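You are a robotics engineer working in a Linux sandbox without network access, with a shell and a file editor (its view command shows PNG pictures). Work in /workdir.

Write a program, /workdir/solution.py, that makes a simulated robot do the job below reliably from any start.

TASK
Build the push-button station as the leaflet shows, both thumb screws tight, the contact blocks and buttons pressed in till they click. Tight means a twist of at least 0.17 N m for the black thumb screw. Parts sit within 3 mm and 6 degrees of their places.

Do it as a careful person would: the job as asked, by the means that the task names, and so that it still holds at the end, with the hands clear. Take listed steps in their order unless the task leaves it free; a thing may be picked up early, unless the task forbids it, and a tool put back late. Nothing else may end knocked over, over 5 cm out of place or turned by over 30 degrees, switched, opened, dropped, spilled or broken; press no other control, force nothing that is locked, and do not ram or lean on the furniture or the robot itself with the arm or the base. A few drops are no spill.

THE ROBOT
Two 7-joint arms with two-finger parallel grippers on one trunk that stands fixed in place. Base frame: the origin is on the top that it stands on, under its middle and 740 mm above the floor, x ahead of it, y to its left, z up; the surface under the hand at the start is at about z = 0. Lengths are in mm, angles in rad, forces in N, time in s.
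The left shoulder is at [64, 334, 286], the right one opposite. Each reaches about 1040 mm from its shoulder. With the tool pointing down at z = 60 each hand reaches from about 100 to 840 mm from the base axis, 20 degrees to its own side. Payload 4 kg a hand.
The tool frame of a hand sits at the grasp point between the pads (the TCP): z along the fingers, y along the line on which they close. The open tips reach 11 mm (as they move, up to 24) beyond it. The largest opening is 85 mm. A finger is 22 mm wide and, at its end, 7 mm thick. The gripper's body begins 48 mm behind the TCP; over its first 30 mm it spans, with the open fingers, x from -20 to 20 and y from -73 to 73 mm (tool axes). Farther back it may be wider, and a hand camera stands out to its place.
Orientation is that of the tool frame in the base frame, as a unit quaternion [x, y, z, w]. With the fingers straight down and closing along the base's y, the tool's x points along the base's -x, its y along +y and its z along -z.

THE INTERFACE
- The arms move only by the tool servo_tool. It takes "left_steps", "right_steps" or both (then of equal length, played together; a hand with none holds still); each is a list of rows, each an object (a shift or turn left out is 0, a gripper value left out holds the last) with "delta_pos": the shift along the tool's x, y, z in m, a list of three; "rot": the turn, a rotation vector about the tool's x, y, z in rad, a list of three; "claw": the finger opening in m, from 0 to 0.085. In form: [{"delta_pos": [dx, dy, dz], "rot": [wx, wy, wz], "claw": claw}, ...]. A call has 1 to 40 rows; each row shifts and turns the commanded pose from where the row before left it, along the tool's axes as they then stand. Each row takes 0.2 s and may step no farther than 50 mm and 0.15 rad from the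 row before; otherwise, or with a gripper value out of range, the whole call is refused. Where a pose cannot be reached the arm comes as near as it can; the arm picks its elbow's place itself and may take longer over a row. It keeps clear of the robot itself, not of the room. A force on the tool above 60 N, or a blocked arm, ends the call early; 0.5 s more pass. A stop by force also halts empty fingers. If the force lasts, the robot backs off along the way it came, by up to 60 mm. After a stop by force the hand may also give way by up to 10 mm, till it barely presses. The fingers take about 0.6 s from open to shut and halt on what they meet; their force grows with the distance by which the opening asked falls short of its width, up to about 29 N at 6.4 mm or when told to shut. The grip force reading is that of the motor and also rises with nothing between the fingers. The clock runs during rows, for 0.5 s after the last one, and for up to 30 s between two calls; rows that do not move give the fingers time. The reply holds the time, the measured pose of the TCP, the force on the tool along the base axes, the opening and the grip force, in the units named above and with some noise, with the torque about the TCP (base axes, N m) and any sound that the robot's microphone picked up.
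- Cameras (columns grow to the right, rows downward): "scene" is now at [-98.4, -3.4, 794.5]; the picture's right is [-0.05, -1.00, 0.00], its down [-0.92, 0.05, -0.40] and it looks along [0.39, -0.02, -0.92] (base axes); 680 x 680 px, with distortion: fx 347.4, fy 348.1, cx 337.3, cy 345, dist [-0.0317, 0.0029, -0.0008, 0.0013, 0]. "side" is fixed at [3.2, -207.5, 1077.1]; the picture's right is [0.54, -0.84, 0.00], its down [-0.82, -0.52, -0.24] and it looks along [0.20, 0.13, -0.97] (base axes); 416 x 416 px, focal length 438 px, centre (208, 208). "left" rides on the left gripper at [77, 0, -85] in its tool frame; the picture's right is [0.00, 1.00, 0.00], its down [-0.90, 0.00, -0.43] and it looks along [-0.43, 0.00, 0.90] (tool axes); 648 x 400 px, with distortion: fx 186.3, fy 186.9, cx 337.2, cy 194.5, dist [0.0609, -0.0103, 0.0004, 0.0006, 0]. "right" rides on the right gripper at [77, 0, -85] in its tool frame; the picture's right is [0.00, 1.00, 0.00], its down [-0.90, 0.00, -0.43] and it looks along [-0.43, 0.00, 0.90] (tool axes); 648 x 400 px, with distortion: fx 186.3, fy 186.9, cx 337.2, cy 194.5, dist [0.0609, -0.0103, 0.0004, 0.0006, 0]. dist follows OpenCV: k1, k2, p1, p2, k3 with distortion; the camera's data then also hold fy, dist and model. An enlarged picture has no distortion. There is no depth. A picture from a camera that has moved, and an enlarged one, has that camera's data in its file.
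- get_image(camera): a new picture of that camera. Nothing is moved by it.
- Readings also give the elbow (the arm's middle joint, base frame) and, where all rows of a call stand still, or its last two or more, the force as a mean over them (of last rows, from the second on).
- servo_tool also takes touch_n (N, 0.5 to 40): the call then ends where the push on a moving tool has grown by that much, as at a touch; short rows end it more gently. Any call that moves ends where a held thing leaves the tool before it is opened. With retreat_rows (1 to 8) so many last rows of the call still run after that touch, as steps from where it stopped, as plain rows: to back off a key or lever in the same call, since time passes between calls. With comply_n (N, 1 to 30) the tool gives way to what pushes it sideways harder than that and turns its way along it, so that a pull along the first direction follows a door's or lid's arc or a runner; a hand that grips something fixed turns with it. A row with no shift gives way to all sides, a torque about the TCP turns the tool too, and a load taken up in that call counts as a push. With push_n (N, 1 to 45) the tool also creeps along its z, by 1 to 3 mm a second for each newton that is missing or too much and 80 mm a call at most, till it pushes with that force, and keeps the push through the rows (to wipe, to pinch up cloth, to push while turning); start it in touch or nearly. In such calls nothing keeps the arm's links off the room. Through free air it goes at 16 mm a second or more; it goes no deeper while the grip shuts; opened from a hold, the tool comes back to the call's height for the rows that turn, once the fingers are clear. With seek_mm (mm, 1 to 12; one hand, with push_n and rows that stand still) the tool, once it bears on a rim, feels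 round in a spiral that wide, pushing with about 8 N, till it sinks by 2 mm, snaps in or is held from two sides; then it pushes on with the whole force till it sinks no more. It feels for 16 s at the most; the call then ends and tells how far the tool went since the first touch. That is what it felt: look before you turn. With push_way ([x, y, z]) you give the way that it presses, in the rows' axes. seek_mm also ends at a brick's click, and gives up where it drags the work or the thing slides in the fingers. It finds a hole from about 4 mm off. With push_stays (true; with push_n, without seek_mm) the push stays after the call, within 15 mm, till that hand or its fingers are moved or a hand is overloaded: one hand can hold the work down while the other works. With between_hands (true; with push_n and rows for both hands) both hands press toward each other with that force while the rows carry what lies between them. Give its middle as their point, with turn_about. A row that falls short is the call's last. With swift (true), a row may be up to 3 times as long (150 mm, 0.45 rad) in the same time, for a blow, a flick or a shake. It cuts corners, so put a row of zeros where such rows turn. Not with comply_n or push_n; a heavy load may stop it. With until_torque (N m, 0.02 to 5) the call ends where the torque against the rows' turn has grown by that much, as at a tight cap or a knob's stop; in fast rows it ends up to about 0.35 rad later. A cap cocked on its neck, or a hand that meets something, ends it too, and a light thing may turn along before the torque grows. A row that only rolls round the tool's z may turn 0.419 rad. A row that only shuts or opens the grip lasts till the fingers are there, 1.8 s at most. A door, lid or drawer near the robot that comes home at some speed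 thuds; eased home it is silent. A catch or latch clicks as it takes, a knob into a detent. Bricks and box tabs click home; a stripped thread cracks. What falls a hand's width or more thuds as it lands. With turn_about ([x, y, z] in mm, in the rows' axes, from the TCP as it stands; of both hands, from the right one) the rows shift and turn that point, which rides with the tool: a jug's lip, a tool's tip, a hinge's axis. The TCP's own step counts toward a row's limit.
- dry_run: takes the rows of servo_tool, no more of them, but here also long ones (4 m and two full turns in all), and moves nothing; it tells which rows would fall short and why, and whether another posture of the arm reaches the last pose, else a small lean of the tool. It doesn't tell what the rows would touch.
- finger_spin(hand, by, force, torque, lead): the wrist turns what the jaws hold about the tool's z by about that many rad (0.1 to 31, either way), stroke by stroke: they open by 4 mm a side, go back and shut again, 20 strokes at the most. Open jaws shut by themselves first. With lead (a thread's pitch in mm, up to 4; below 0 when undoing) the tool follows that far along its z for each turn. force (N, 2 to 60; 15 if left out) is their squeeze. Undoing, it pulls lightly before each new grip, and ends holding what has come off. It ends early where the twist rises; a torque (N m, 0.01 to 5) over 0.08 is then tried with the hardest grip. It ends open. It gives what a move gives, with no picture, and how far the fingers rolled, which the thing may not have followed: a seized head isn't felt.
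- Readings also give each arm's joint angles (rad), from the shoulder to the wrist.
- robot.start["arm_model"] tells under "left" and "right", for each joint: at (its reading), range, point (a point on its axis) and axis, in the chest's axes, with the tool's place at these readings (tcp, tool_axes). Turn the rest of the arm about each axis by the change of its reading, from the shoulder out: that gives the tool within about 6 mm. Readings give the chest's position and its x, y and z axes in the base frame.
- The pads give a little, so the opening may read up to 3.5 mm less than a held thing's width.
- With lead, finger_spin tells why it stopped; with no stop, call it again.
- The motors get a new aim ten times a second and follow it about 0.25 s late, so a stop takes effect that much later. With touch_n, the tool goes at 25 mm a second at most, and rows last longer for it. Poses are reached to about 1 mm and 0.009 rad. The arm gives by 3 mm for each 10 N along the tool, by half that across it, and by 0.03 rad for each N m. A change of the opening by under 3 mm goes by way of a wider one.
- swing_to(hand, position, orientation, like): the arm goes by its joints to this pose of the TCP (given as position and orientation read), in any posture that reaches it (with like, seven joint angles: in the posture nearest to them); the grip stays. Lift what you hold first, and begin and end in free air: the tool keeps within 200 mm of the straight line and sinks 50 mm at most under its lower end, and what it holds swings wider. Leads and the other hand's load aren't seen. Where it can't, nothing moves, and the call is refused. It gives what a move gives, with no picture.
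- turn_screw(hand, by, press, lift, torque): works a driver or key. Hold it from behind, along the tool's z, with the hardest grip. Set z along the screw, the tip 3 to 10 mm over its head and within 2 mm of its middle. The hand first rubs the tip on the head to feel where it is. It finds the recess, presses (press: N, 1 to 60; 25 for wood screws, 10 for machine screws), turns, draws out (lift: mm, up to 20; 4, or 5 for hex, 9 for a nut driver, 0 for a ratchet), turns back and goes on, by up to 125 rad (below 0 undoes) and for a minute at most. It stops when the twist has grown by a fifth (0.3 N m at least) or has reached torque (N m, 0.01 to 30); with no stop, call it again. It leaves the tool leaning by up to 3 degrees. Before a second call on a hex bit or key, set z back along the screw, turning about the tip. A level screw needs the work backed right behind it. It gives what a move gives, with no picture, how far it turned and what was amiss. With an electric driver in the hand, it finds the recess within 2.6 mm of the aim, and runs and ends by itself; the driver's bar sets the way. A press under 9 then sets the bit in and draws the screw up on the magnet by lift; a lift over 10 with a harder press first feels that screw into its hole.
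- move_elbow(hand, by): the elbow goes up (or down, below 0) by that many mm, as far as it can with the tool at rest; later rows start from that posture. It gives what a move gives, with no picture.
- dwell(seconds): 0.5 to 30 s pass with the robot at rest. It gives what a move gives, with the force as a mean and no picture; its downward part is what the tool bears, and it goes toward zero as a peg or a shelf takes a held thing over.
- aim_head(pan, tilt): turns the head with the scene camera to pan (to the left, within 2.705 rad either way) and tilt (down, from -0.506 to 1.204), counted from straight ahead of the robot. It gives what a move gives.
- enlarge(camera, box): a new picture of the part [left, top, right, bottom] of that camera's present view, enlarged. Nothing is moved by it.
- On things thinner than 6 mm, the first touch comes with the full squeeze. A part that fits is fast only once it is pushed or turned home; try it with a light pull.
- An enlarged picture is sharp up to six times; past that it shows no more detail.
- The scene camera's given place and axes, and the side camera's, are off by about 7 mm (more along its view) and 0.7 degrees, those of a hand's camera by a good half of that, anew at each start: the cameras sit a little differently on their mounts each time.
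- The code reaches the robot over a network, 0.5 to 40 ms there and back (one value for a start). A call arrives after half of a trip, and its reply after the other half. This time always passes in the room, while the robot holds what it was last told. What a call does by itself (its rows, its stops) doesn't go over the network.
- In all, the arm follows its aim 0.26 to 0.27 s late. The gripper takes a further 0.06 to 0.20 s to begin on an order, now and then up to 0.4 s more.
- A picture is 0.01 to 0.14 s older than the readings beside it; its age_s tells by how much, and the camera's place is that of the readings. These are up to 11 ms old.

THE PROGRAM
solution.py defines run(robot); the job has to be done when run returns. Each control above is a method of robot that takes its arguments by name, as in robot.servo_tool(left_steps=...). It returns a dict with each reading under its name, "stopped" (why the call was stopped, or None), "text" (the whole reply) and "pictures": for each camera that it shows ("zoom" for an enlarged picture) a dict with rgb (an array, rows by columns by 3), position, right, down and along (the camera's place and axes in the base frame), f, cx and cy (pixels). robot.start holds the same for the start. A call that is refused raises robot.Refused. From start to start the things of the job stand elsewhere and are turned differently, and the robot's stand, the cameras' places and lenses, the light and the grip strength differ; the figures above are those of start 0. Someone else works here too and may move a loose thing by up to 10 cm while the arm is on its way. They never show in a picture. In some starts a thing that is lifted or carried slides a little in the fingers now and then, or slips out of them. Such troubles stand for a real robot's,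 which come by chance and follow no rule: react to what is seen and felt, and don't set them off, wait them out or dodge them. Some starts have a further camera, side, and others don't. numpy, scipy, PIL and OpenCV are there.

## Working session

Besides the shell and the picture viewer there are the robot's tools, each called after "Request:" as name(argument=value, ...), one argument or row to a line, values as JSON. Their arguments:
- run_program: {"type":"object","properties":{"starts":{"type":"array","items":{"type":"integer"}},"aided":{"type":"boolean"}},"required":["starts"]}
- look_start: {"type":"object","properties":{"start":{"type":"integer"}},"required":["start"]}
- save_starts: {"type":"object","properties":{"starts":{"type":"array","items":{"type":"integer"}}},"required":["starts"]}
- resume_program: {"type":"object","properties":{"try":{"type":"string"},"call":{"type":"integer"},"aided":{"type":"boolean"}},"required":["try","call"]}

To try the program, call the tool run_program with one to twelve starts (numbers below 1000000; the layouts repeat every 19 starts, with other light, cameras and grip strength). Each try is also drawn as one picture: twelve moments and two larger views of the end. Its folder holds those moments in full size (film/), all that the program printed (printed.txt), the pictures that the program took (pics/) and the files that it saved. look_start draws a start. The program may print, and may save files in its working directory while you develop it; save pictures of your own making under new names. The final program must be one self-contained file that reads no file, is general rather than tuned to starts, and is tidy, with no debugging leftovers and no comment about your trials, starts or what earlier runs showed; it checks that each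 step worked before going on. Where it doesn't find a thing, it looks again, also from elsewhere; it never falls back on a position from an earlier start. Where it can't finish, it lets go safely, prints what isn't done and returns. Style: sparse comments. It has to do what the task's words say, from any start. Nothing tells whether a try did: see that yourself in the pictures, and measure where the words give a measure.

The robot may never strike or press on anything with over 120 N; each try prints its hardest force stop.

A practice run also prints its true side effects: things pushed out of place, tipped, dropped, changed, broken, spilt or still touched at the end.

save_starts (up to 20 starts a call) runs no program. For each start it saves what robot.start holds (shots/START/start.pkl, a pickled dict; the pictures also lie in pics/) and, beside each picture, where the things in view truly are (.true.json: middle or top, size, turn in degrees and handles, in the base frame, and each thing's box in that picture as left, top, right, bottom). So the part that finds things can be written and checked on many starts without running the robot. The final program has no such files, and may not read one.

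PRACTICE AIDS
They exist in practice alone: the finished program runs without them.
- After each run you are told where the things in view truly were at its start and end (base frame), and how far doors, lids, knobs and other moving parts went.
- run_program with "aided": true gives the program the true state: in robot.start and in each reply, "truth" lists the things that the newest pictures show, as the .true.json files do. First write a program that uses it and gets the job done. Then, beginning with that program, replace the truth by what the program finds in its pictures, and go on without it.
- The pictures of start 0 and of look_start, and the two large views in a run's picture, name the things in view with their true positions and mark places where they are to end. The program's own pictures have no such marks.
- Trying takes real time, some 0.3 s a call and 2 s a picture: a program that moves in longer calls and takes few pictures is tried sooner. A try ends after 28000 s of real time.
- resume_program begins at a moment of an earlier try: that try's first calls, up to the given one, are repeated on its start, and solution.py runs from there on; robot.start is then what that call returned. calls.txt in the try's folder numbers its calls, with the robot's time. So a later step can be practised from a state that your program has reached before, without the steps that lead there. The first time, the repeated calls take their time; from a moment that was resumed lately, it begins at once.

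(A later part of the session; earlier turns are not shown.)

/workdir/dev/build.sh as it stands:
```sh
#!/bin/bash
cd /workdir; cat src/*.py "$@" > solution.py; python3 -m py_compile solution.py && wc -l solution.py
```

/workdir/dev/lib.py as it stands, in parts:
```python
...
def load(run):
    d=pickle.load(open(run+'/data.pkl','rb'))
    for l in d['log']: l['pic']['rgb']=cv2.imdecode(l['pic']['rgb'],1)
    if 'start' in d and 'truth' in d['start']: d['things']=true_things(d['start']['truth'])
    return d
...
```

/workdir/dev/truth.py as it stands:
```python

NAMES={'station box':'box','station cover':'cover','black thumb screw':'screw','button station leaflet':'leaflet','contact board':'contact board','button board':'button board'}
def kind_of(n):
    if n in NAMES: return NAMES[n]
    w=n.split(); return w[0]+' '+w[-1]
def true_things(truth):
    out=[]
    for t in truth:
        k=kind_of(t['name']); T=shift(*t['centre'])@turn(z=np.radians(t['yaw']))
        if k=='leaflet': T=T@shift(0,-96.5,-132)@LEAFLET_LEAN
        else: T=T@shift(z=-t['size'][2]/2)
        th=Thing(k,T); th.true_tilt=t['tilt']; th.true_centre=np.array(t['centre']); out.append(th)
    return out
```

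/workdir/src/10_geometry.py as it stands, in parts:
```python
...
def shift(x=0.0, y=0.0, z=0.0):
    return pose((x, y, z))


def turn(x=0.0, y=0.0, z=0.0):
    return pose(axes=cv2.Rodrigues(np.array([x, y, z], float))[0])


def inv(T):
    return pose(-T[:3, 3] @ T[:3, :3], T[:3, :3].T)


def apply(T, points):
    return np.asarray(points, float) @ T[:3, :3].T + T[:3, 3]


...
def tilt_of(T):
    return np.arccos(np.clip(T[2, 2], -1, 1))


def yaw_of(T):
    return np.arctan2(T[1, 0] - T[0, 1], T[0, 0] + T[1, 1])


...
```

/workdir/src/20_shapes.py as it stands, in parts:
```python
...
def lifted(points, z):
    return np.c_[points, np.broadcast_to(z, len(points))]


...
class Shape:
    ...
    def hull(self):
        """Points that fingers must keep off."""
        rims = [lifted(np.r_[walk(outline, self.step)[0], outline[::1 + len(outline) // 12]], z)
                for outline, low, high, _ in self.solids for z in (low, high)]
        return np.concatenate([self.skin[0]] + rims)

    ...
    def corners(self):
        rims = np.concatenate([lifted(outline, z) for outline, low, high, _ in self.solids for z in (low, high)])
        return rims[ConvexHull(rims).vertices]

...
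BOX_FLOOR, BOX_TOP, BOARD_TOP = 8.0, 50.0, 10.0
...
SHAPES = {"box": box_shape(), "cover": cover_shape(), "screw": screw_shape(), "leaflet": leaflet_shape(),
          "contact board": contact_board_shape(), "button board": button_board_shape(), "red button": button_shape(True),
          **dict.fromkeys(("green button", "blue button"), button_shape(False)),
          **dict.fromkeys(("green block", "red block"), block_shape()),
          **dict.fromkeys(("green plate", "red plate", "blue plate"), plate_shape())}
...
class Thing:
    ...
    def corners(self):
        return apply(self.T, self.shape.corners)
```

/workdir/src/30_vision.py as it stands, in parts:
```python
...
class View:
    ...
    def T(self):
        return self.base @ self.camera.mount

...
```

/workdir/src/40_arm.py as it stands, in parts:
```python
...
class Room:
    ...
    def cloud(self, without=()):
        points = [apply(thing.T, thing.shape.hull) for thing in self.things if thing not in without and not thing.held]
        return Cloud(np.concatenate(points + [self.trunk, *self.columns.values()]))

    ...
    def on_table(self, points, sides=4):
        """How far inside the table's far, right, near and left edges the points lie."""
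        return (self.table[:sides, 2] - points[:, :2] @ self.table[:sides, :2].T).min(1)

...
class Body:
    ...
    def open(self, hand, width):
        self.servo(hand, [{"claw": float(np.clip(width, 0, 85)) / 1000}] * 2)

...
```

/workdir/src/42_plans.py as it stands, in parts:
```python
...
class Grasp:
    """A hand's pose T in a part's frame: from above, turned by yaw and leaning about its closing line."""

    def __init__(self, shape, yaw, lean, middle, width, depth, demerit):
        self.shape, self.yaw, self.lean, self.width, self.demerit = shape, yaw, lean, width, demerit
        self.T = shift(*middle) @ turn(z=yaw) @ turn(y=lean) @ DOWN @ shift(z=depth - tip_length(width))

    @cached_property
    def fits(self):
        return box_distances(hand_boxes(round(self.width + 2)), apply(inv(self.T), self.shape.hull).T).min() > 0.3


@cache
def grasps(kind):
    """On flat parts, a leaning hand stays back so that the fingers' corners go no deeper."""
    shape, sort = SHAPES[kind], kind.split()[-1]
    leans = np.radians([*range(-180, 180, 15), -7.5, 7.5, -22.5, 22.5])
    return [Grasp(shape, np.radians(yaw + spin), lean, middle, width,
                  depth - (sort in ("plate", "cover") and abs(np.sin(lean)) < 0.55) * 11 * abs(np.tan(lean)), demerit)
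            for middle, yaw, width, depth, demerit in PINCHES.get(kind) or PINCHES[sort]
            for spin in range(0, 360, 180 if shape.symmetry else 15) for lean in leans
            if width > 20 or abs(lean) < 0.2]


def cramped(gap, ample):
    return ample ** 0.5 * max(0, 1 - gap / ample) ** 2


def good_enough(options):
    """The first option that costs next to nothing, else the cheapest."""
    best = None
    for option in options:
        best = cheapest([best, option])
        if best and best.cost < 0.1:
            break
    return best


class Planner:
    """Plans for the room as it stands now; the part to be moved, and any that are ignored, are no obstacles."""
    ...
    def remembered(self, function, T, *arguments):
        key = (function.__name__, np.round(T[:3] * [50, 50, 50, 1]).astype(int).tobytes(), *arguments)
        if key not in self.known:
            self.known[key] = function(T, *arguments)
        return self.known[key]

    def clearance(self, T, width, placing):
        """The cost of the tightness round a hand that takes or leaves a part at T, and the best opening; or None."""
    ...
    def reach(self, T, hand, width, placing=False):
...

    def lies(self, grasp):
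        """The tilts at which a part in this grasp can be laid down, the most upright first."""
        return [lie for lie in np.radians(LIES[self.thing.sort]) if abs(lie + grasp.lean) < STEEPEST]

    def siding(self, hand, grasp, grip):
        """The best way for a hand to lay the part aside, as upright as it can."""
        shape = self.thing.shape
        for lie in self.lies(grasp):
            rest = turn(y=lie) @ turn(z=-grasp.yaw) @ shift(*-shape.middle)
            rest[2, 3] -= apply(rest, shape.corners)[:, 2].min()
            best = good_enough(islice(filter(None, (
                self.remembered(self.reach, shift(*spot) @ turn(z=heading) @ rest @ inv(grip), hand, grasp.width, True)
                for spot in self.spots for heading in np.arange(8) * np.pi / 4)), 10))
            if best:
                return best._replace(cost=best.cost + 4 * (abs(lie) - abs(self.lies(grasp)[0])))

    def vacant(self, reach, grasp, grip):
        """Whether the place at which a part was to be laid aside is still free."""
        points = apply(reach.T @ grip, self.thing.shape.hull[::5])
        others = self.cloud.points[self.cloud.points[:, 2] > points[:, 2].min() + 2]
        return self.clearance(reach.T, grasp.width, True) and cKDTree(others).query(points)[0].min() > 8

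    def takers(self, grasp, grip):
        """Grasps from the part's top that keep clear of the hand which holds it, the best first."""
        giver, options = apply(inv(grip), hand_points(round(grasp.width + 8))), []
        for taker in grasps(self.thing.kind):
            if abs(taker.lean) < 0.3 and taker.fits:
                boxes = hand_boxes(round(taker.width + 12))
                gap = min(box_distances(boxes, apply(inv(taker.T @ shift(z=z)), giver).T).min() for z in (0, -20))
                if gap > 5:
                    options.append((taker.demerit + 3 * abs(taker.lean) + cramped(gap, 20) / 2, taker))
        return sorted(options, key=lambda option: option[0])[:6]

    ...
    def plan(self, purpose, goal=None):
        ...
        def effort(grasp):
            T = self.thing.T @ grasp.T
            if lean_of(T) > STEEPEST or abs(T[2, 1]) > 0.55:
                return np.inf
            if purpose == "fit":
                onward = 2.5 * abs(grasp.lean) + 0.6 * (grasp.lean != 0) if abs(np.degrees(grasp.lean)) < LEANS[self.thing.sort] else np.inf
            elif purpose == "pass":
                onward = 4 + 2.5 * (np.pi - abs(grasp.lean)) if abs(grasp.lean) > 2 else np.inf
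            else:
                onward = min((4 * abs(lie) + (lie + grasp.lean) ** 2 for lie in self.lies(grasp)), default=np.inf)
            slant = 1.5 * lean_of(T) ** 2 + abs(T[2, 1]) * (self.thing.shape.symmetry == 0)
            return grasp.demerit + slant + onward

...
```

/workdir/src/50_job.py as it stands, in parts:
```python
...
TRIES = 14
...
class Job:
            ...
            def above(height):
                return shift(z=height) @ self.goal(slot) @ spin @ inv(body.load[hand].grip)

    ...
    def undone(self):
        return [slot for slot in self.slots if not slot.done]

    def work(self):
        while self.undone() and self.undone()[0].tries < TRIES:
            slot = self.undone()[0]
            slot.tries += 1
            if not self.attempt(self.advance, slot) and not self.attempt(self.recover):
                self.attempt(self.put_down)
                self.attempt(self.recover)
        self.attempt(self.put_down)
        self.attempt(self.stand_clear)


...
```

View /workdir/runs/023_start191/film.png

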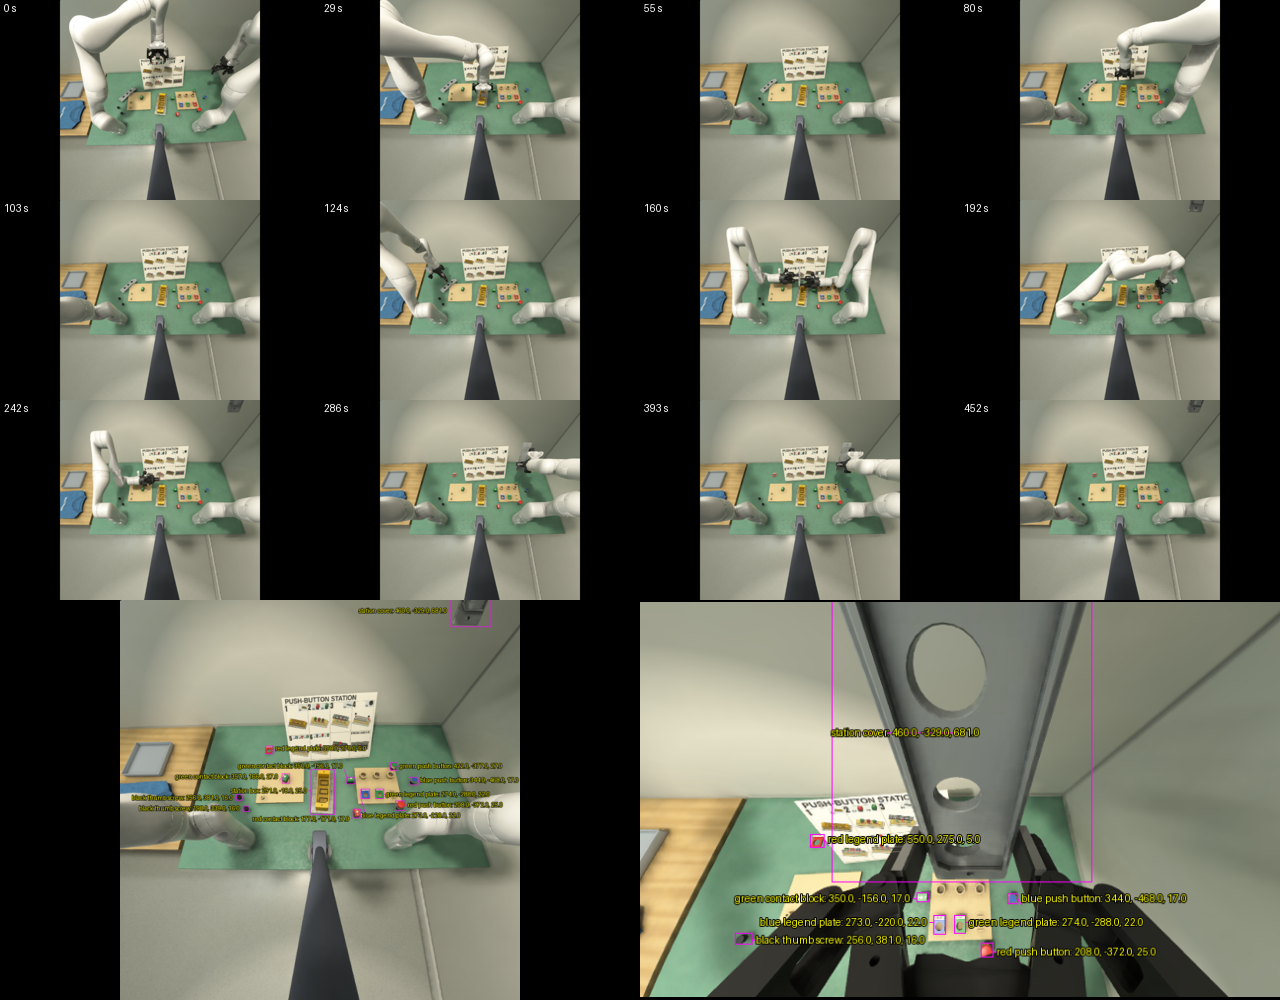

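```bash
cd /workdir && ls runs/023_start191/film runs/023_start191 && python3 - <<'E'
import cv2,glob,numpy as np
fs=sorted(glob.glob('runs/023_start191/film/*'))
ims=[cv2.imread(f) for f in fs[5:9]]
print([i.shape for i in ims])
ims=[cv2.resize(i[200:420,200:520],None,fx=2.2,fy=2.2,interpolation=cv2.INTER_CUBIC) for i in ims]
cv2.imwrite('dev/out.png',np.vstack([np.hstack(ims[:2]),np.hstack(ims[2:])]))
E
```

```text
runs/023_start191:
calls.txt
film
film.png
log.txt
pics
printed.txt
solution.py
state_0.pkl
state_149.pkl
state_162.pkl
state_175.pkl
state_186.pkl
state_197.pkl
state_208.pkl
state_219.pkl
views.pkl

runs/023_start191/film:
00_0s.png
01_29s.png
02_55s.png
03_80s.png
04_103s.png
05_124s.png
06_160s.png
07_192s.png
08_242s.png
09_286s.png
10_393s.png
11_452s.png
[(400, 640, 3), (400, 640, 3), (400, 640, 3), (400, 640, 3)]
```

View /workdir/dev/out.png

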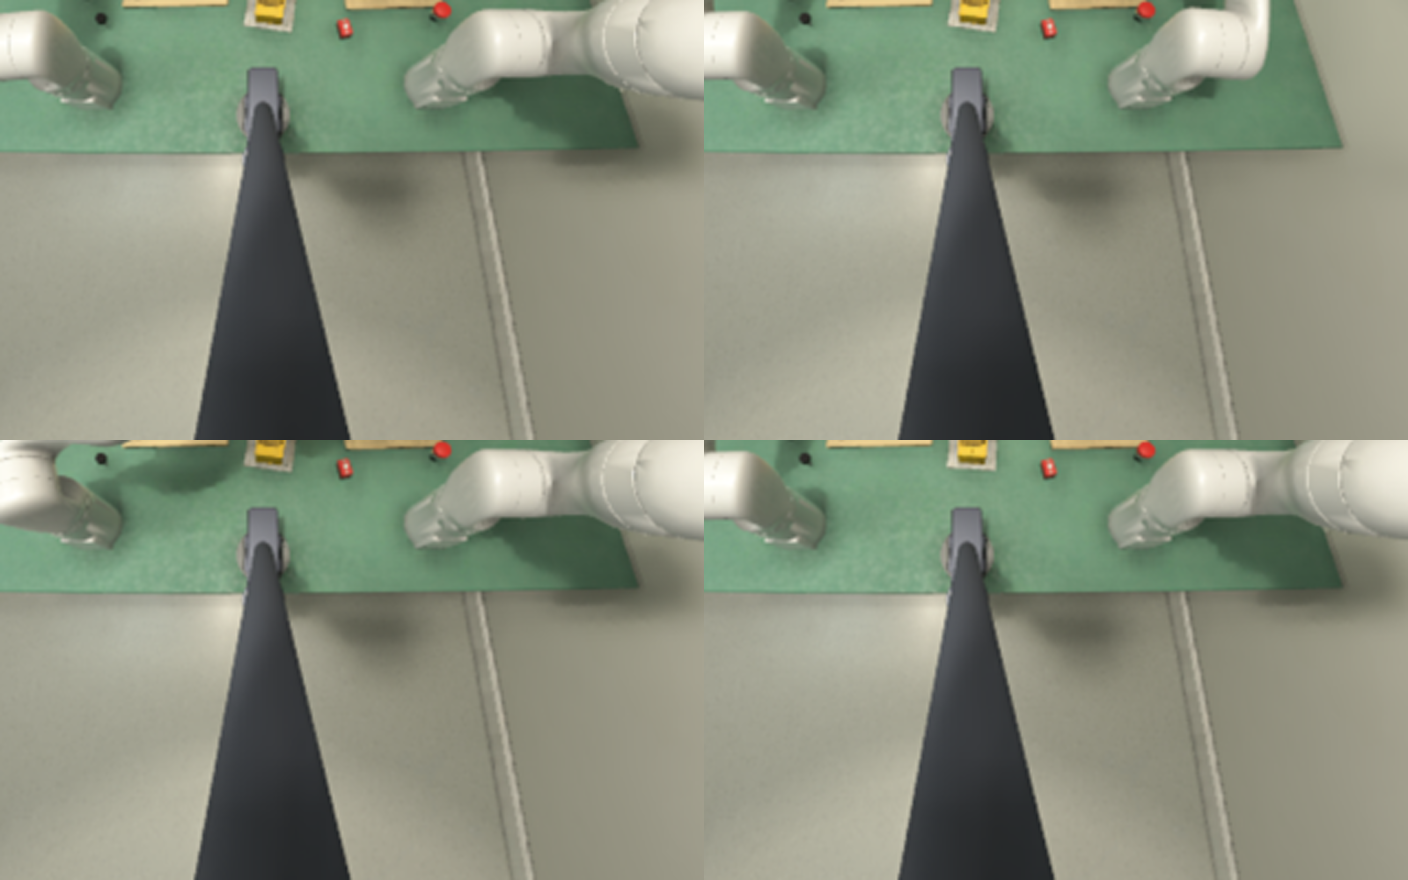

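```bash
cd /workdir && python3 - <<'E'
import cv2,glob,numpy as np
fs=sorted(glob.glob('runs/023_start191/film/*'))
ims=[cv2.imread(f) for f in fs[5:9]]
ims=[cv2.resize(i[110:230,220:440],None,fx=3,fy=3,interpolation=cv2.INTER_CUBIC) for i in ims]
cv2.imwrite('dev/out.png',np.vstack([np.hstack(ims[:2]),np.hstack(ims[2:])]))
E
cat dev/lib.py | head -60
```

```text
import glob,pickle,sys,time,os
os.environ.setdefault('OPENBLAS_NUM_THREADS','1')
for _f in sorted(glob.glob('/workdir/src/*.py'))+['/workdir/dev/truth.py']:
    exec(compile(open(_f).read(),_f,'exec'))
np.set_printoptions(precision=2,suppress=True,linewidth=170)
DATA=sorted(glob.glob('/workdir/runs/009*')+glob.glob('/workdir/runs/014*'))
def load(run):
    d=pickle.load(open(run+'/data.pkl','rb'))
    for l in d['log']: l['pic']['rgb']=cv2.imdecode(l['pic']['rgb'],1)
    if 'start' in d and 'truth' in d['start']: d['things']=true_things(d['start']['truth'])
    return d
def montage(out,ims,cols,scale=1,labels=None):
    ims=[cv2.resize(np.ascontiguousarray(i[...,::-1]),None,fx=scale,fy=scale,interpolation=cv2.INTER_AREA if scale<=1 else cv2.INTER_CUBIC) for i in ims]
    H=max(i.shape[0] for i in ims);W=max(i.shape[1] for i in ims);o=[]
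    for k,i in enumerate(ims):
        c=np.zeros((H,W,3),np.uint8);c[:i.shape[0],:i.shape[1]]=i
        if labels: cv2.putText(c,str(labels[k]),(3,12),0,0.4,(0,255,255),1)
        o.append(c)
    while len(o)%cols:o.append(np.zeros((H,W,3),np.uint8))
    cv2.imwrite(out,np.vstack([np.hstack(o[i:i+cols]) for i in range(0,len(o),cols)]))
MOUNT0=pose([77,0,-84.5],np.transpose([[0,1,0],[-np.cos(.445),0,-np.sin(.445)],[-np.sin(.445),0,np.cos(.445)]]))
def views_of(d):
    cams={}
    for l in d['log']:
        c=l['cam'];p=l['pic']
        base=camera_pose(p) if c=='scene' else l['tool']
        if c not in cams:
            cams[c]=Camera(p,base)
            if c!='scene': cams[c].mount=MOUNT0.copy()
        l['view']=View(p,cams[c],base,l['width'])
    return cams
def overlay(view,items,scale=1,crop=None):
    im=cv2.resize(view.rgb,None,fx=scale,fy=scale,interpolation=cv2.INTER_CUBIC)
    for shape,T,*o in items:
        m=Marks(view,shape,T,1,o[0] if o else ()); s=m.support(inv(view.T)@T)
        for p,k in zip(m.pixels,s): cv2.circle(im,tuple(np.round(((p+.5)*scale-.5)*16).astype(int)),14,(255,255,0) if k else (255,0,255),-1,cv2.LINE_AA,4)
    if crop is not None:
        u=view.pixels(apply(items[0][1],items[0][0].middle))*scale; w,h=crop
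        x=int(np.clip(u[0]-w/2,0,max(im.shape[1]-w,0)));y=int(np.clip(u[1]-h/2,0,max(im.shape[0]-h,0)));im=im[y:y+h,x:x+w]
    return im
def calibrated(r):
    d=load(r);cams=views_of(d);cal=pickle.load(open('/workdir/dev/cal.pkl','rb'))
    for h in HANDS: cams[h].mount=cal[r,h][1]
    d['cams']=cams;d['box']=cal[r,'left'][0];return d

def fix_scene(d):
    box=[t for t in d['things'] if t.kind=='box'][0];box.T=d['box']
    v=[l['view'] for l in d['log'] if l['cam']=='scene' and l['tag']==d['things'].index(box)][0];best=None
    c=Clues(v,box.middle,1.2);T=search(c,'box',[shift(x,y,0)@box.T for x in(-15,0,15) for y in(-15,0,15)],[8,8,0],[0,0,.03])[0]
    A,s=refine([v],box.shape,T,(8,8,10,.01,.01,.02),blur=2);v.camera.mount=inv(v.base)@box.T@inv(A)@v.base
    for c in d['cams']:
        d['cams'][c].table=table_tone(tones([l['view'] for l in d['log'] if l['cam']==c and l['tag']==d['things'].index(box)][0].rgb),np.array([-.3,-.17,4.8]),.05)
    return s
```

View /workdir/dev/out.png

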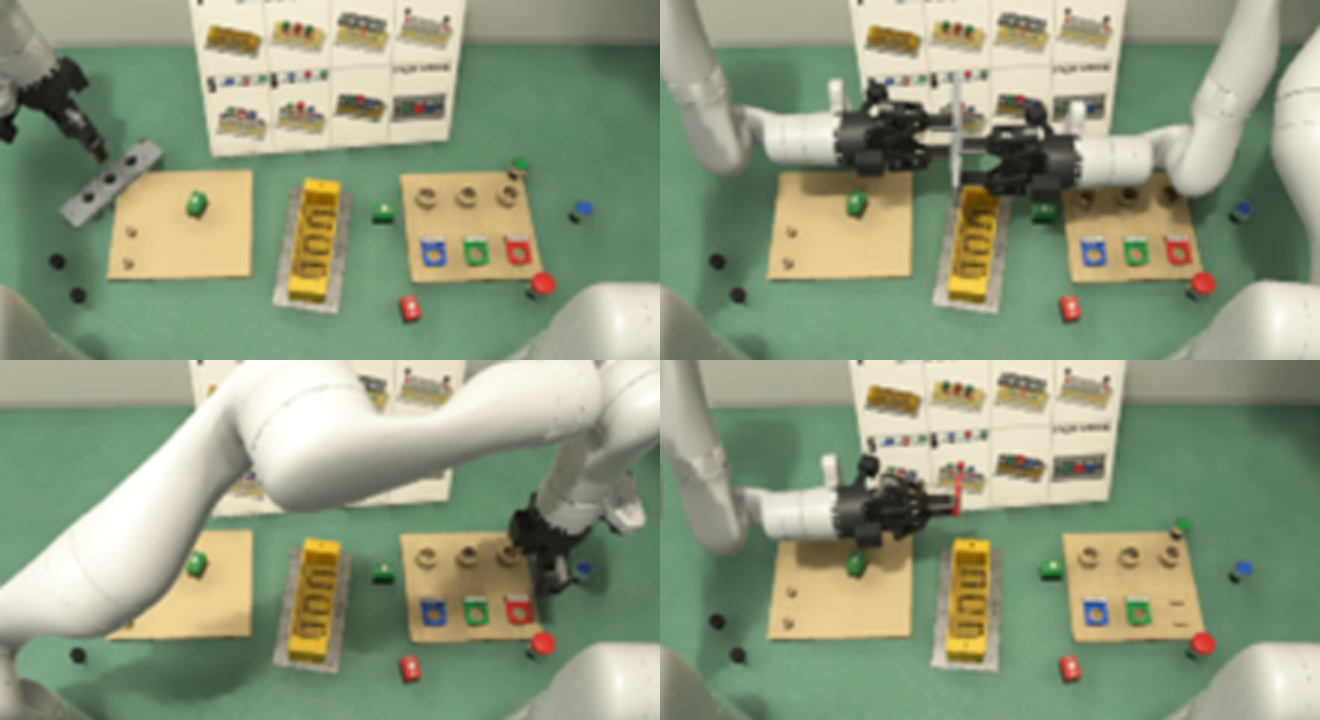

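```bash
cd /workdir && cat > dev/st.py <<'E'
# load a state pickle offline:  job=state('023_start191',149)
exec(open('/workdir/dev/lib.py').read())
class _Un(pickle.Unpickler):
    def persistent_load(s,p): return SHAPES[p[1]] if p[0]=='shape' else None if p[0]=='robot' else globals()[p[1]]
def state(run,n):
    return _Un(open(glob.glob(f'/workdir/runs/{run}*')[0]+f'/state_{n}.pkl','rb')).load()
def P(T): return f"{T[:3,3]} t{np.degrees(tilt_of(T)):.1f} y{np.degrees(yaw_of(T)):.1f}"
E
cat > dev/t5.py <<'E'
exec(open('/workdir/dev/st.py').read())
job=state('023_start191',149);b=job.body
th,g,grip=b.load['right'];print(th.kind,np.degrees(g.lean),g.T[:3,3])
p=Planner(b,th);print(p.spots,np.degrees(p.lies(g)))
t=time.time();r=p.siding('right',g,grip);print(r and (r.cost,P(r.T@grip)),time.time()-t)
E
python3 dev/t5.py
```

```text
cover -180.0 [-44.     0.    -8.54]
[array([500., 425.,   0.])] [180.]
None 0.03441143035888672
```

```bash
cd /workdir && python3 - <<'E'
import re
p='src/42_plans.py';s=open(p).read()
a=s.index('    @cached_property\n    def spots');b=s.index('    def lies(')
s=s[:a]+'''    @cached_property
    def skylines(self):
        """For the table and for the boards: what rises over them, seen from above."""
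        points = self.cloud.points[self.cloud.points[:, 2] < 200]
        return {level: cKDTree(points[points[:, 2] > level + 2, :2]) for level in (0, BOARD_TOP)}

    def margin(self, T):
        """How much free table or board would surround the part at T."""
        points = apply(T, self.thing.shape.hull[::5])
        return self.skylines[BOARD_TOP if points[:, 2].min() > BOARD_TOP / 2 else 0].query(points[:, :2])[0].min()

    @cached_property
    def spots(self):
        """Free places on the table and the boards, the best first."""
        grid = lifted(np.array(list(product(range(150, 561, 25), range(-425, 426, 25)))), 0.0)
        radius = min(self.thing.shape.radius, 40)
        for board in (thing for thing in self.room.things if thing.sort == "board"):
            inside = (board.shape.corners[:, :2].max(0) - np.abs(apply(inv(board.T), grid)[:, :2])).min(1)
            grid[inside > 0, 2] = np.where(inside[inside > 0] > radius + 15, BOARD_TOP, np.nan)
        grid = grid[(grid[:, 2] >= 0) & (self.room.on_table(grid) > 100)]
        free = np.where(grid[:, 2] > 0, *(self.skylines[level].query(grid[:, :2])[0] for level in (BOARD_TOP, 0)))
        merit = np.minimum(free, self.thing.shape.radius + 85) - np.linalg.norm(grid - [320, 0, 0], axis=1) / 12
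        merit[(free < radius + 25) | (np.linalg.norm(grid - self.thing.middle, axis=1) < 50)] = -np.inf
        found = []
        while len(found) < 10 and np.isfinite(merit.max()):
            found.append(grid[merit.argmax()])
            merit[np.linalg.norm(grid - found[-1], axis=1) < 70] = -np.inf
        return found

'''+s[b:]
old=s[s.index('            best = good_enough(islice(filter(None, (\n'):s.index('            if best:\n                return best._replace')]
s=s.replace(old,'''            places = (shift(*spot) @ turn(z=heading) @ rest for spot in self.spots for heading in np.arange(8) * np.pi / 4)
            reaches = (self.remembered(self.reach, T @ inv(grip), hand, grasp.width, True) for T in places if self.margin(T) > 15)
            best = good_enough(islice(filter(None, reaches), 10))
''')
old=s[s.index('        points = apply(reach.T @ grip, self.thing.shape.hull[::5])\n        others'):s.index('    def takers')]
s=s.replace(old,'''        return self.clearance(reach.T, grasp.width, True) and self.margin(reach.T @ grip) > 8

''')
open(p,'w').write(s)
p='src/50_job.py';s=open(p).read()
s=s.replace('''        while self.undone() and self.undone()[0].tries < TRIES:''','''        while self.undone() and self.undone()[0].tries < TRIES and not any(self.body.load.values()):''')
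open(p,'w').write(s)
E
python3 dev/t5.py; cat dev/t4.py
```

```text
cover -180.0 [-44.     0.    -8.54]
[array([500., 425.,   0.]), array([400., 425.,   0.]), array([ 550., -425.,    0.]), array([150., 125.,   0.]), array([150., 200.,   0.]), array([ 525., -350.,    0.]), array([550., 375.,   0.]), array([175., 425.,   0.]), array([350., 375.,   0.]), array([450., 375.,   0.])] [180.]
(np.float64(0.7419248604987652), '[ 550.  -425.    11.4] t180.0 y152.1') 0.34902000427246094
exec(open('/workdir/dev/vw.py').read().split("if __name__")[0])
D=views('020_start194');d=D['views'][60]
class R: pass
r=R();r.start=D['start'];b=Body(r);b.room.table=d['edges'];b.room.things=things_of(d)
for k,rest in(('cover',turn(x=np.pi)),('red plate',turn(x=np.radians(186))),('red plate',turn(y=np.pi/2)),('red plate',turn(x=-np.pi/2))):
    t=[t for t in b.room.things if t.kind==k][0];t.held=False;old=t.T;t.T=shift(450,-100,0)@turn(z=1.2)@rest;t.T[2,3]-=t.corners[:,2].min()
    t0=time.time();p=plan_for(b,[t],shift(304,-60,50)@turn(z=-1.57))
    print(k,p and (round(p.cost,1),p.purpose,p.reach.hand,p.grasp.width,p.grasp.T[:3,3],round(np.degrees(p.grasp.lean))),time.time()-t0)
    if p and p.purpose=='pass':
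        e=Planner(b,t).exchange(p.reach.hand,p.grasp,inv(p.grasp.T));print('  ',e.cost,e.grasp.width,e.grasp.T[:3,3],e.grasp.lean,e.giver.T[:3,3],e.giver.T[:3,0],e.taker.T[:3,3],e.taker.T[:3,0])
    t.T=old
```

```bash
cd /workdir && sed -i 's/if abs(grasp.lean) > 2 else np.inf/if abs(grasp.lean) > 1.5 else np.inf/' src/42_plans.py && sed -i 's/t.T=shift(450,-100,0)/t.T=shift(float(sys.argv[1]),float(sys.argv[2]),0)/' dev/t4.py && python3 dev/t4.py 450 -100; python3 dev/t4.py 170 100
```

```text
cover (np.float64(8.9), 'pass', 'right', 57.8, array([-11.45,   0.  , -11.82]), 150) 2.0735526084899902
   0.9488674452589013 57.8 [22.    0.   24.54] 0.0 [386.52 -19.89 170.  ] [0.97 0.26 0.  ] [363.63  23.89 170.  ] [-0.97  0.26 -0.  ]
red plate (np.float64(6.5), 'pass', 'right', 35.8, array([  0.  ,   3.  , -17.49]), -180) 0.5035676956176758
   0.4358535701980254 11.8 [ 0.   17.5  30.35] 0.0 [380.   -22.39 173.  ] [ 0. -0. -1.] [380.    25.45 187.5 ] [1. 0. 0.]
red plate (np.float64(10.6), 'pass', 'right', 46.8, array([-17.3 ,   0.  ,  -6.99]), -120) 2.9397075176239014
   1.4216363774346203 35.8 [ 0.    3.   25.49] 0.0 [380.   -18.94 179.04] [ 0.   -0.5  -0.87] [377.    17.83 180.29] [ 1. -0.  0.]
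red plate (np.float64(10.3), 'pass', 'left', 35.8, array([ -0.  , -18.49,   4.  ]), -90) 3.7830617427825928
   0.4528037654437073 11.8 [ 0.   17.5  30.35] 0.0 [380.    13.71 182.44] [ 0.    0.71 -0.71] [380.   -30.37 175.62] [1. 0. 0.]
cover (np.float64(9.1), 'pass', 'right', 57.8, array([ 11.45,   0.  , -11.82]), 150) 1.462425708770752
   0.9488674452589014 57.8 [-22.     0.    24.54] 0.0 [386.52 -19.89 170.  ] [0.97 0.26 0.  ] [363.63  23.89 170.  ] [-0.97  0.26 -0.  ]
red plate (np.float64(6.4), 'pass', 'right', 35.8, array([  0.  ,   3.  , -17.49]), -180) 1.0983641147613525
   0.4358535701980254 11.8 [ 0.   17.5  30.35] 0.0 [380.   -22.39 173.  ] [ 0. -0. -1.] [380.    25.45 187.5 ] [1. 0. 0.]
red plate (np.float64(10.7), 'pass', 'left', 46.8, array([-17.3 ,   0.  ,  -6.99]), -120) 2.2327589988708496
   1.4216363774346203 35.8 [ 0.    3.   25.49] 0.0 [380.    18.94 179.04] [ 0.    0.5  -0.87] [383.   -17.83 180.29] [-1.  0. -0.]
red plate (np.float64(9.4), 'pass', 'left', 35.8, array([ -0.  , -32.04,  -8.49]), -120) 4.202114105224609
   0.08899680541957326 11.8 [ 0.   17.5  30.35] 0.0 [380.    27.62 191.05] [ 0.    0.5  -0.87] [380.   -30.79 167.57] [1. 0. 0.]
```

```bash
cd /workdir && dev/build.sh dev/spy.py
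```

```text
2355 solution.py
```

Request:
run_program(
  starts=[196,197,198,199,200,201,202],
)

```text
start 196: the program ran to its end; ended at 1087 s after 554 calls; force stops 0; side effects: none; picture: runs/024_start196/film.png
truly, at the start (base frame, mm): station box middle [311.0, -11.0, 25.0], turned -92.0 degrees; station cover middle [344.0, 420.0, 13.0], turned 120.0 degrees; green legend plate middle [250.0, -250.0, 22.0], turned -92.0 degrees; red legend plate middle [248.0, -318.0, 22.0], turned -92.0 degrees; blue legend plate middle [253.0, -182.0, 22.0], turned -92.0 degrees; green contact block middle [171.0, -18.0, 17.0], turned 153.0 degrees; red contact block middle [211.0, 96.0, 17.0], turned -65.0 degrees; green contact block middle [417.0, 209.0, 27.0], turned -66.0 degrees; black thumb screw middle [193.0, 224.0, 16.0], turned 177.0 degrees; black thumb screw middle [399.0, 97.0, 16.0], turned 31.0 degrees; green push button middle [395.0, -345.0, 27.0], turned -7.0 degrees; red push button middle [147.0, -120.0, 25.0], turned 58.0 degrees; blue push button middle [209.0, -398.0, 17.0], turned -95.0 degrees; button station leaflet middle [577.0, 91.0, 133.0], turned -87.0 degrees; button board middle [304.0, -252.0, 16.0], turned -92.0 degrees; contact board middle [319.0, 250.0, 13.0], turned -90.0 degrees
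truly, at the end (base frame, mm): station box middle [309.0, -9.0, 25.0], turned -92.0 degrees; station cover middle [309.0, -9.0, 53.0], turned -92.0 degrees; green legend plate middle [313.0, 39.0, 63.0], turned -92.0 degrees; red legend plate middle [311.0, -9.0, 63.0], turned -92.0 degrees; blue legend plate middle [309.0, -57.0, 63.0], turned -92.0 degrees; green contact block middle [303.0, -57.0, 25.0], turned -92.0 degrees; red contact block middle [304.0, -9.0, 25.0], turned 88.0 degrees; green contact block middle [306.0, 39.0, 25.0], turned 88.0 degrees; black thumb screw middle [306.0, -96.0, 60.0], turned 134.0 degrees; black thumb screw middle [313.0, 78.0, 60.0], turned -13.0 degrees; green push button middle [306.0, 39.0, 60.0], turned 20.0 degrees; red push button middle [304.0, -9.0, 68.0], turned 57.0 degrees; blue push button middle [303.0, -57.0, 60.0], turned -97.0 degrees
The station is built.

start 197: the program ran to its end; ended at 1199 s after 631 calls; force stops 0; side effects: none; picture: runs/024_start197/film.png
truly, at the start (base frame, mm): station box middle [297.0, -8.0, 25.0], turned -90.0 degrees; station cover middle [342.0, 328.0, 17.0], turned 73.0 degrees; green legend plate middle [268.0, -281.0, 22.0], turned -86.0 degrees; red legend plate middle [273.0, -349.0, 22.0], turned -86.0 degrees; blue legend plate middle [263.0, -214.0, 22.0], turned -86.0 degrees; green contact block middle [186.0, -43.0, 17.0], turned -122.0 degrees; red contact block middle [205.0, 15.0, 17.0], turned -167.0 degrees; green contact block middle [186.0, 326.0, 17.0], turned -125.0 degrees; black thumb screw middle [253.0, 215.0, 26.0], turned 101.0 degrees; black thumb screw middle [448.0, 277.0, 16.0], turned 0.0 degrees; green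 push button middle [404.0, -51.0, 17.0], turned 129.0 degrees; red push button middle [381.0, -371.0, 35.0], turned -60.0 degrees; blue push button middle [328.0, -265.0, 27.0], turned 115.0 degrees; button station leaflet middle [582.0, 24.0, 133.0], turned -81.0 degrees; button board middle [321.0, -278.0, 16.0], turned -86.0 degrees; contact board middle [319.0, 250.0, 13.0], turned -90.0 degrees
truly, at the end (base frame, mm): station box middle [298.0, -7.0, 25.0], turned -89.0 degrees; station cover middle [298.0, -6.0, 53.0], turned -89.0 degrees; green legend plate middle [298.0, 42.0, 63.0], turned -89.0 degrees; red legend plate middle [300.0, -6.0, 63.0], turned -89.0 degrees; blue legend plate middle [300.0, -54.0, 63.0], turned -89.0 degrees; green contact block middle [292.0, 41.0, 25.0], turned 91.0 degrees; red contact block middle [293.0, -7.0, 25.0], turned 91.0 degrees; green contact block middle [293.0, -54.0, 25.0], turned -89.0 degrees; black thumb screw middle [299.0, -94.0, 60.0], turned 68.0 degrees; black thumb screw middle [297.0, 80.0, 60.0], turned -45.0 degrees; green push button middle [292.0, 42.0, 60.0], turned 130.0 degrees; red push button middle [293.0, -6.0, 68.0], turned -60.0 degrees; blue push button middle [293.0, -54.0, 60.0], turned 116.0 degrees
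130 ['right green block'] advance: Trouble("the green block doesn't lie as it did")
The station is built.

start 198: the program ran to its end; ended at 1305 s after 737 calls; force stops 0; side effects: none; picture: runs/024_start198/film.png
truly, at the start (base frame, mm): station box middle [241.0, 46.0, 25.0], turned 25.0 degrees; station cover middle [381.0, 452.0, 14.0], turned 98.0 degrees; green legend plate middle [312.0, -178.0, 22.0], turned -93.0 degrees; red legend plate middle [309.0, -246.0, 22.0], turned -93.0 degrees; blue legend plate middle [316.0, -110.0, 22.0], turned -93.0 degrees; green contact block middle [270.0, 467.0, 17.0], turned -2.0 degrees; red contact block middle [159.0, 315.0, 17.0], turned -22.0 degrees; green contact block middle [441.0, 115.0, 17.0], turned -111.0 degrees; black thumb screw middle [235.0, 191.0, 26.0], turned 80.0 degrees; black thumb screw middle [296.0, 311.0, 26.0], turned -42.0 degrees; green push button middle [399.0, -13.0, 17.0], turned 50.0 degrees; red push button middle [245.0, -373.0, 25.0], turned 173.0 degrees; blue push button middle [178.0, -226.0, 17.0], turned -59.0 degrees; button board middle [366.0, -180.0, 16.0], turned -93.0 degrees; button station leaflet middle [609.0, 63.0, 133.0], turned -90.0 degrees; contact board middle [334.0, 296.0, 13.0], turned -91.0 degrees
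truly, at the end (base frame, mm): station box middle [243.0, 46.0, 25.0], turned 26.0 degrees; station cover middle [243.0, 46.0, 53.0], turned 26.0 degrees; green legend plate middle [200.0, 27.0, 63.0], turned 26.0 degrees; red legend plate middle [243.0, 47.0, 63.0], turned 26.0 degrees; blue legend plate middle [286.0, 68.0, 63.0], turned 26.0 degrees; green contact block middle [289.0, 62.0, 25.0], turned -155.0 degrees; red contact block middle [246.0, 41.0, 25.0], turned -155.0 degrees; green contact block middle [202.0, 20.0, 25.0], turned -154.0 degrees; black thumb screw middle [165.0, 8.0, 60.0], turned 37.0 degrees; black thumb screw middle [322.0, 84.0, 60.0], turned -97.0 degrees; green push button middle [202.0, 21.0, 60.0], turned 47.0 degrees; red push button middle [246.0, 41.0, 68.0], turned 168.0 degrees; blue push button middle [289.0, 62.0, 60.0], turned -79.0 degrees
274 ['cover'] advance: Trouble("the box doesn't stand as it did")
The station is built.

start 199: the program ran to its end; ended at 1417 s after 772 calls; force stops 0; side effects: none; picture: runs/024_start199/film.png
truly, at the start (base frame, mm): station box middle [297.0, 8.0, 25.0], turned -88.0 degrees; station cover middle [422.0, 164.0, 15.0], turned 82.0 degrees; green legend plate middle [265.0, -260.0, 22.0], turned -90.0 degrees; red legend plate middle [265.0, -328.0, 22.0], turned -90.0 degrees; blue legend plate middle [265.0, -192.0, 22.0], turned -90.0 degrees; green contact block middle [179.0, 231.0, 17.0], turned -169.0 degrees; red contact block middle [198.0, 408.0, 17.0], turned 6.0 degrees; green contact block middle [392.0, 400.0, 11.0], turned 94.0 degrees; black thumb screw middle [200.0, 314.0, 16.0], turned 178.0 degrees; black thumb screw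 middle [153.0, 353.0, 16.0], turned 6.0 degrees; green push button middle [195.0, -125.0, 17.0], turned -13.0 degrees; red push button middle [308.0, -393.0, 25.0], turned 142.0 degrees; blue push button middle [498.0, -278.0, 17.0], turned 46.0 degrees; contact board middle [331.0, 257.0, 13.0], turned -92.0 degrees; button station leaflet middle [587.0, 25.0, 133.0], turned -91.0 degrees; button board middle [319.0, -260.0, 16.0], turned -90.0 degrees
truly, at the end (base frame, mm): station box middle [298.0, 8.0, 25.0], turned -88.0 degrees; station cover middle [297.0, 7.0, 53.0], turned -88.0 degrees; green legend plate middle [298.0, 55.0, 63.0], turned -88.0 degrees; red legend plate middle [299.0, 7.0, 63.0], turned -88.0 degrees; blue legend plate middle [301.0, -40.0, 63.0], turned -88.0 degrees; green contact block middle [291.0, 55.0, 25.0], turned -88.0 degrees; red contact block middle [293.0, 7.0, 25.0], turned -88.0 degrees; green contact block middle [294.0, -41.0, 25.0], turned 92.0 degrees; black thumb screw middle [295.0, 95.0, 60.0], turned 148.0 degrees; black thumb screw middle [300.0, -79.0, 60.0], turned -20.0 degrees; green push button middle [291.0, 55.0, 60.0], turned -11.0 degrees; red push button middle [292.0, 7.0, 68.0], turned 144.0 degrees; blue push button middle [294.0, -41.0, 60.0], turned 47.0 degrees
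105 ['middle red block'] advance: Trouble("the red block doesn't lie as it did")
The station is built.

start 200: the program ran to its end; ended at 1490 s after 862 calls; force stops 0; side effects: none; picture: runs/024_start200/film.png
truly, at the start (base frame, mm): station box middle [304.0, -60.0, 25.0], turned -90.0 degrees; station cover middle [407.0, 172.0, 17.0], turned 78.0 degrees; green legend plate middle [266.0, -310.0, 22.0], turned -90.0 degrees; red legend plate middle [266.0, -378.0, 22.0], turned -90.0 degrees; blue legend plate middle [266.0, -242.0, 22.0], turned -90.0 degrees; green contact block middle [395.0, -75.0, 17.0], turned 95.0 degrees; red contact block middle [287.0, 309.0, 27.0], turned 28.0 degrees; green contact block middle [193.0, 174.0, 11.0], turned -16.0 degrees; black thumb screw middle [206.0, 217.0, 16.0], turned 59.0 degrees; black thumb screw middle [178.0, 63.0, 16.0], turned -134.0 degrees; green push button middle [228.0, -441.0, 17.0], turned -154.0 degrees; red push button middle [166.0, -314.0, 25.0], turned -77.0 degrees; blue push button middle [198.0, -69.0, 17.0], turned -154.0 degrees; contact board middle [323.0, 203.0, 13.0], turned -89.0 degrees; button station leaflet middle [604.0, -79.0, 133.0], turned -89.0 degrees; button board middle [319.0, -310.0, 16.0], turned -90.0 degrees
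truly, at the end (base frame, mm): station box middle [304.0, -57.0, 25.0], turned -90.0 degrees; station cover middle [304.0, -56.0, 53.0], turned -90.0 degrees; green legend plate middle [306.0, -8.0, 63.0], turned -90.0 degrees; red legend plate middle [306.0, -56.0, 63.0], turned -90.0 degrees; blue legend plate middle [306.0, -104.0, 63.0], turned -90.0 degrees; green contact block middle [299.0, -8.0, 25.0], turned -90.0 degrees; red contact block middle [299.0, -56.0, 25.0], turned -90.0 degrees; green contact block middle [299.0, -104.0, 25.0], turned -90.0 degrees; black thumb screw middle [304.0, -144.0, 60.0], turned 133.0 degrees; black thumb screw middle [304.0, 30.0, 60.0], turned -175.0 degrees; green push button middle [299.0, -8.0, 60.0], turned -64.0 degrees; red push button middle [299.0, -56.0, 68.0], turned -77.0 degrees; blue push button middle [299.0, -104.0, 60.0], turned -154.0 degrees
273 ['right green block'] advance: Trouble("the box doesn't stand as it did")
598 ['left green plate'] advance: Trouble('the fingers missed the green plate')
The station is built.

start 201: the program ran to its end; ended at 1116 s after 569 calls; force stops 0; side effects: none; picture: runs/024_start201/film.png
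truly, at the start (base frame, mm): station box middle [304.0, -10.0, 25.0], turned -90.0 degrees; station cover middle [423.0, 291.0, 16.0], turned 95.0 degrees; green legend plate middle [262.0, -270.0, 22.0], turned -92.0 degrees; red legend plate middle [259.0, -338.0, 22.0], turned -92.0 degrees; blue legend plate middle [265.0, -202.0, 22.0], turned -92.0 degrees; green contact block middle [200.0, 5.0, 17.0], turned -83.0 degrees; red contact block middle [202.0, 294.0, 22.0], turned 115.0 degrees; green contact block middle [162.0, 123.0, 17.0], turned 30.0 degrees; black thumb screw middle [223.0, 111.0, 16.0], turned -157.0 degrees; black thumb screw middle [200.0, 395.0, 16.0], turned 12.0 degrees; green push button middle [386.0, -61.0, 17.0], turned 86.0 degrees; red push button middle [232.0, -395.0, 25.0], turned 143.0 degrees; blue push button middle [446.0, 6.0, 17.0], turned -56.0 degrees; button station leaflet middle [600.0, -1.0, 133.0], turned -86.0 degrees; button board middle [316.0, -272.0, 16.0], turned -92.0 degrees; contact board middle [319.0, 250.0, 13.0], turned -90.0 degrees
truly, at the end (base frame, mm): station box middle [304.0, -11.0, 25.0], turned -90.0 degrees; station cover middle [304.0, -11.0, 53.0], turned -90.0 degrees; green legend plate middle [306.0, 37.0, 63.0], turned -90.0 degrees; red legend plate middle [305.0, -11.0, 63.0], turned -90.0 degrees; blue legend plate middle [305.0, -59.0, 63.0], turned -90.0 degrees; green contact block middle [299.0, 37.0, 25.0], turned 90.0 degrees; red contact block middle [299.0, -11.0, 25.0], turned 90.0 degrees; green contact block middle [299.0, -59.0, 25.0], turned -91.0 degrees; black thumb screw middle [305.0, 76.0, 60.0], turned 164.0 degrees; black thumb screw middle [303.0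, -98.0, 60.0], turned -23.0 degrees; green push button middle [299.0, 37.0, 60.0], turned 85.0 degrees; red push button middle [299.0, -11.0, 68.0], turned 142.0 degrees; blue push button middle [299.0, -59.0, 60.0], turned -42.0 degrees
The station is built.

start 202: the program ran to its end; ended at 1091 s after 588 calls; force stops 0; side effects: none; picture: runs/024_start202/film.png
truly, at the start (base frame, mm): station box middle [335.0, -44.0, 25.0], turned -18.0 degrees; station cover middle [380.0, 226.0, 17.0], turned -84.0 degrees; green legend plate middle [244.0, -305.0, 22.0], turned -89.0 degrees; red legend plate middle [246.0, -373.0, 22.0], turned -89.0 degrees; blue legend plate middle [243.0, -237.0, 22.0], turned -89.0 degrees; green contact block middle [283.0, 257.0, 27.0], turned -8.0 degrees; red contact block middle [176.0, 139.0, 17.0], turned -22.0 degrees; green contact block middle [178.0, 193.0, 17.0], turned 13.0 degrees; black thumb screw middle [248.0, 154.0, 26.0], turned -7.0 degrees; black thumb screw middle [219.0, 346.0, 16.0], turned 123.0 degrees; green push button middle [303.0, -181.0, 17.0], turned -80.0 degrees; red push button middle [311.0, -449.0, 25.0], turned 17.0 degrees; blue push button middle [446.0, -349.0, 17.0], turned 20.0 degrees; button station leaflet middle [597.0, -12.0, 133.0], turned -95.0 degrees; contact board middle [319.0, 200.0, 13.0], turned -90.0 degrees; button board middle [298.0, -304.0, 16.0], turned -89.0 degrees
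truly, at the end (base frame, mm): station box middle [333.0, -43.0, 25.0], turned -18.0 degrees; station cover middle [333.0, -43.0, 53.0], turned -18.0 degrees; green legend plate middle [288.0, -27.0, 63.0], turned -18.0 degrees; red legend plate middle [334.0, -42.0, 63.0], turned -18.0 degrees; blue legend plate middle [380.0, -56.0, 63.0], turned -18.0 degrees; green contact block middle [286.0, -33.0, 25.0], turned -18.0 degrees; red contact block middle [332.0, -48.0, 25.0], turned -18.0 degrees; green contact block middle [377.0, -63.0, 25.0], turned -18.0 degrees; black thumb screw middle [250.0, -16.0, 60.0], turned -51.0 degrees; black thumb screw middle [416.0, -70.0, 60.0], turned 66.0 degrees; green push button middle [286.0, -33.0, 60.0], turned -82.0 degrees; red push button middle [332.0, -48.0, 68.0], turned 15.0 degrees; blue push button middle [377.0, -63.0, 60.0], turned 62.0 degrees
The station is built.
```

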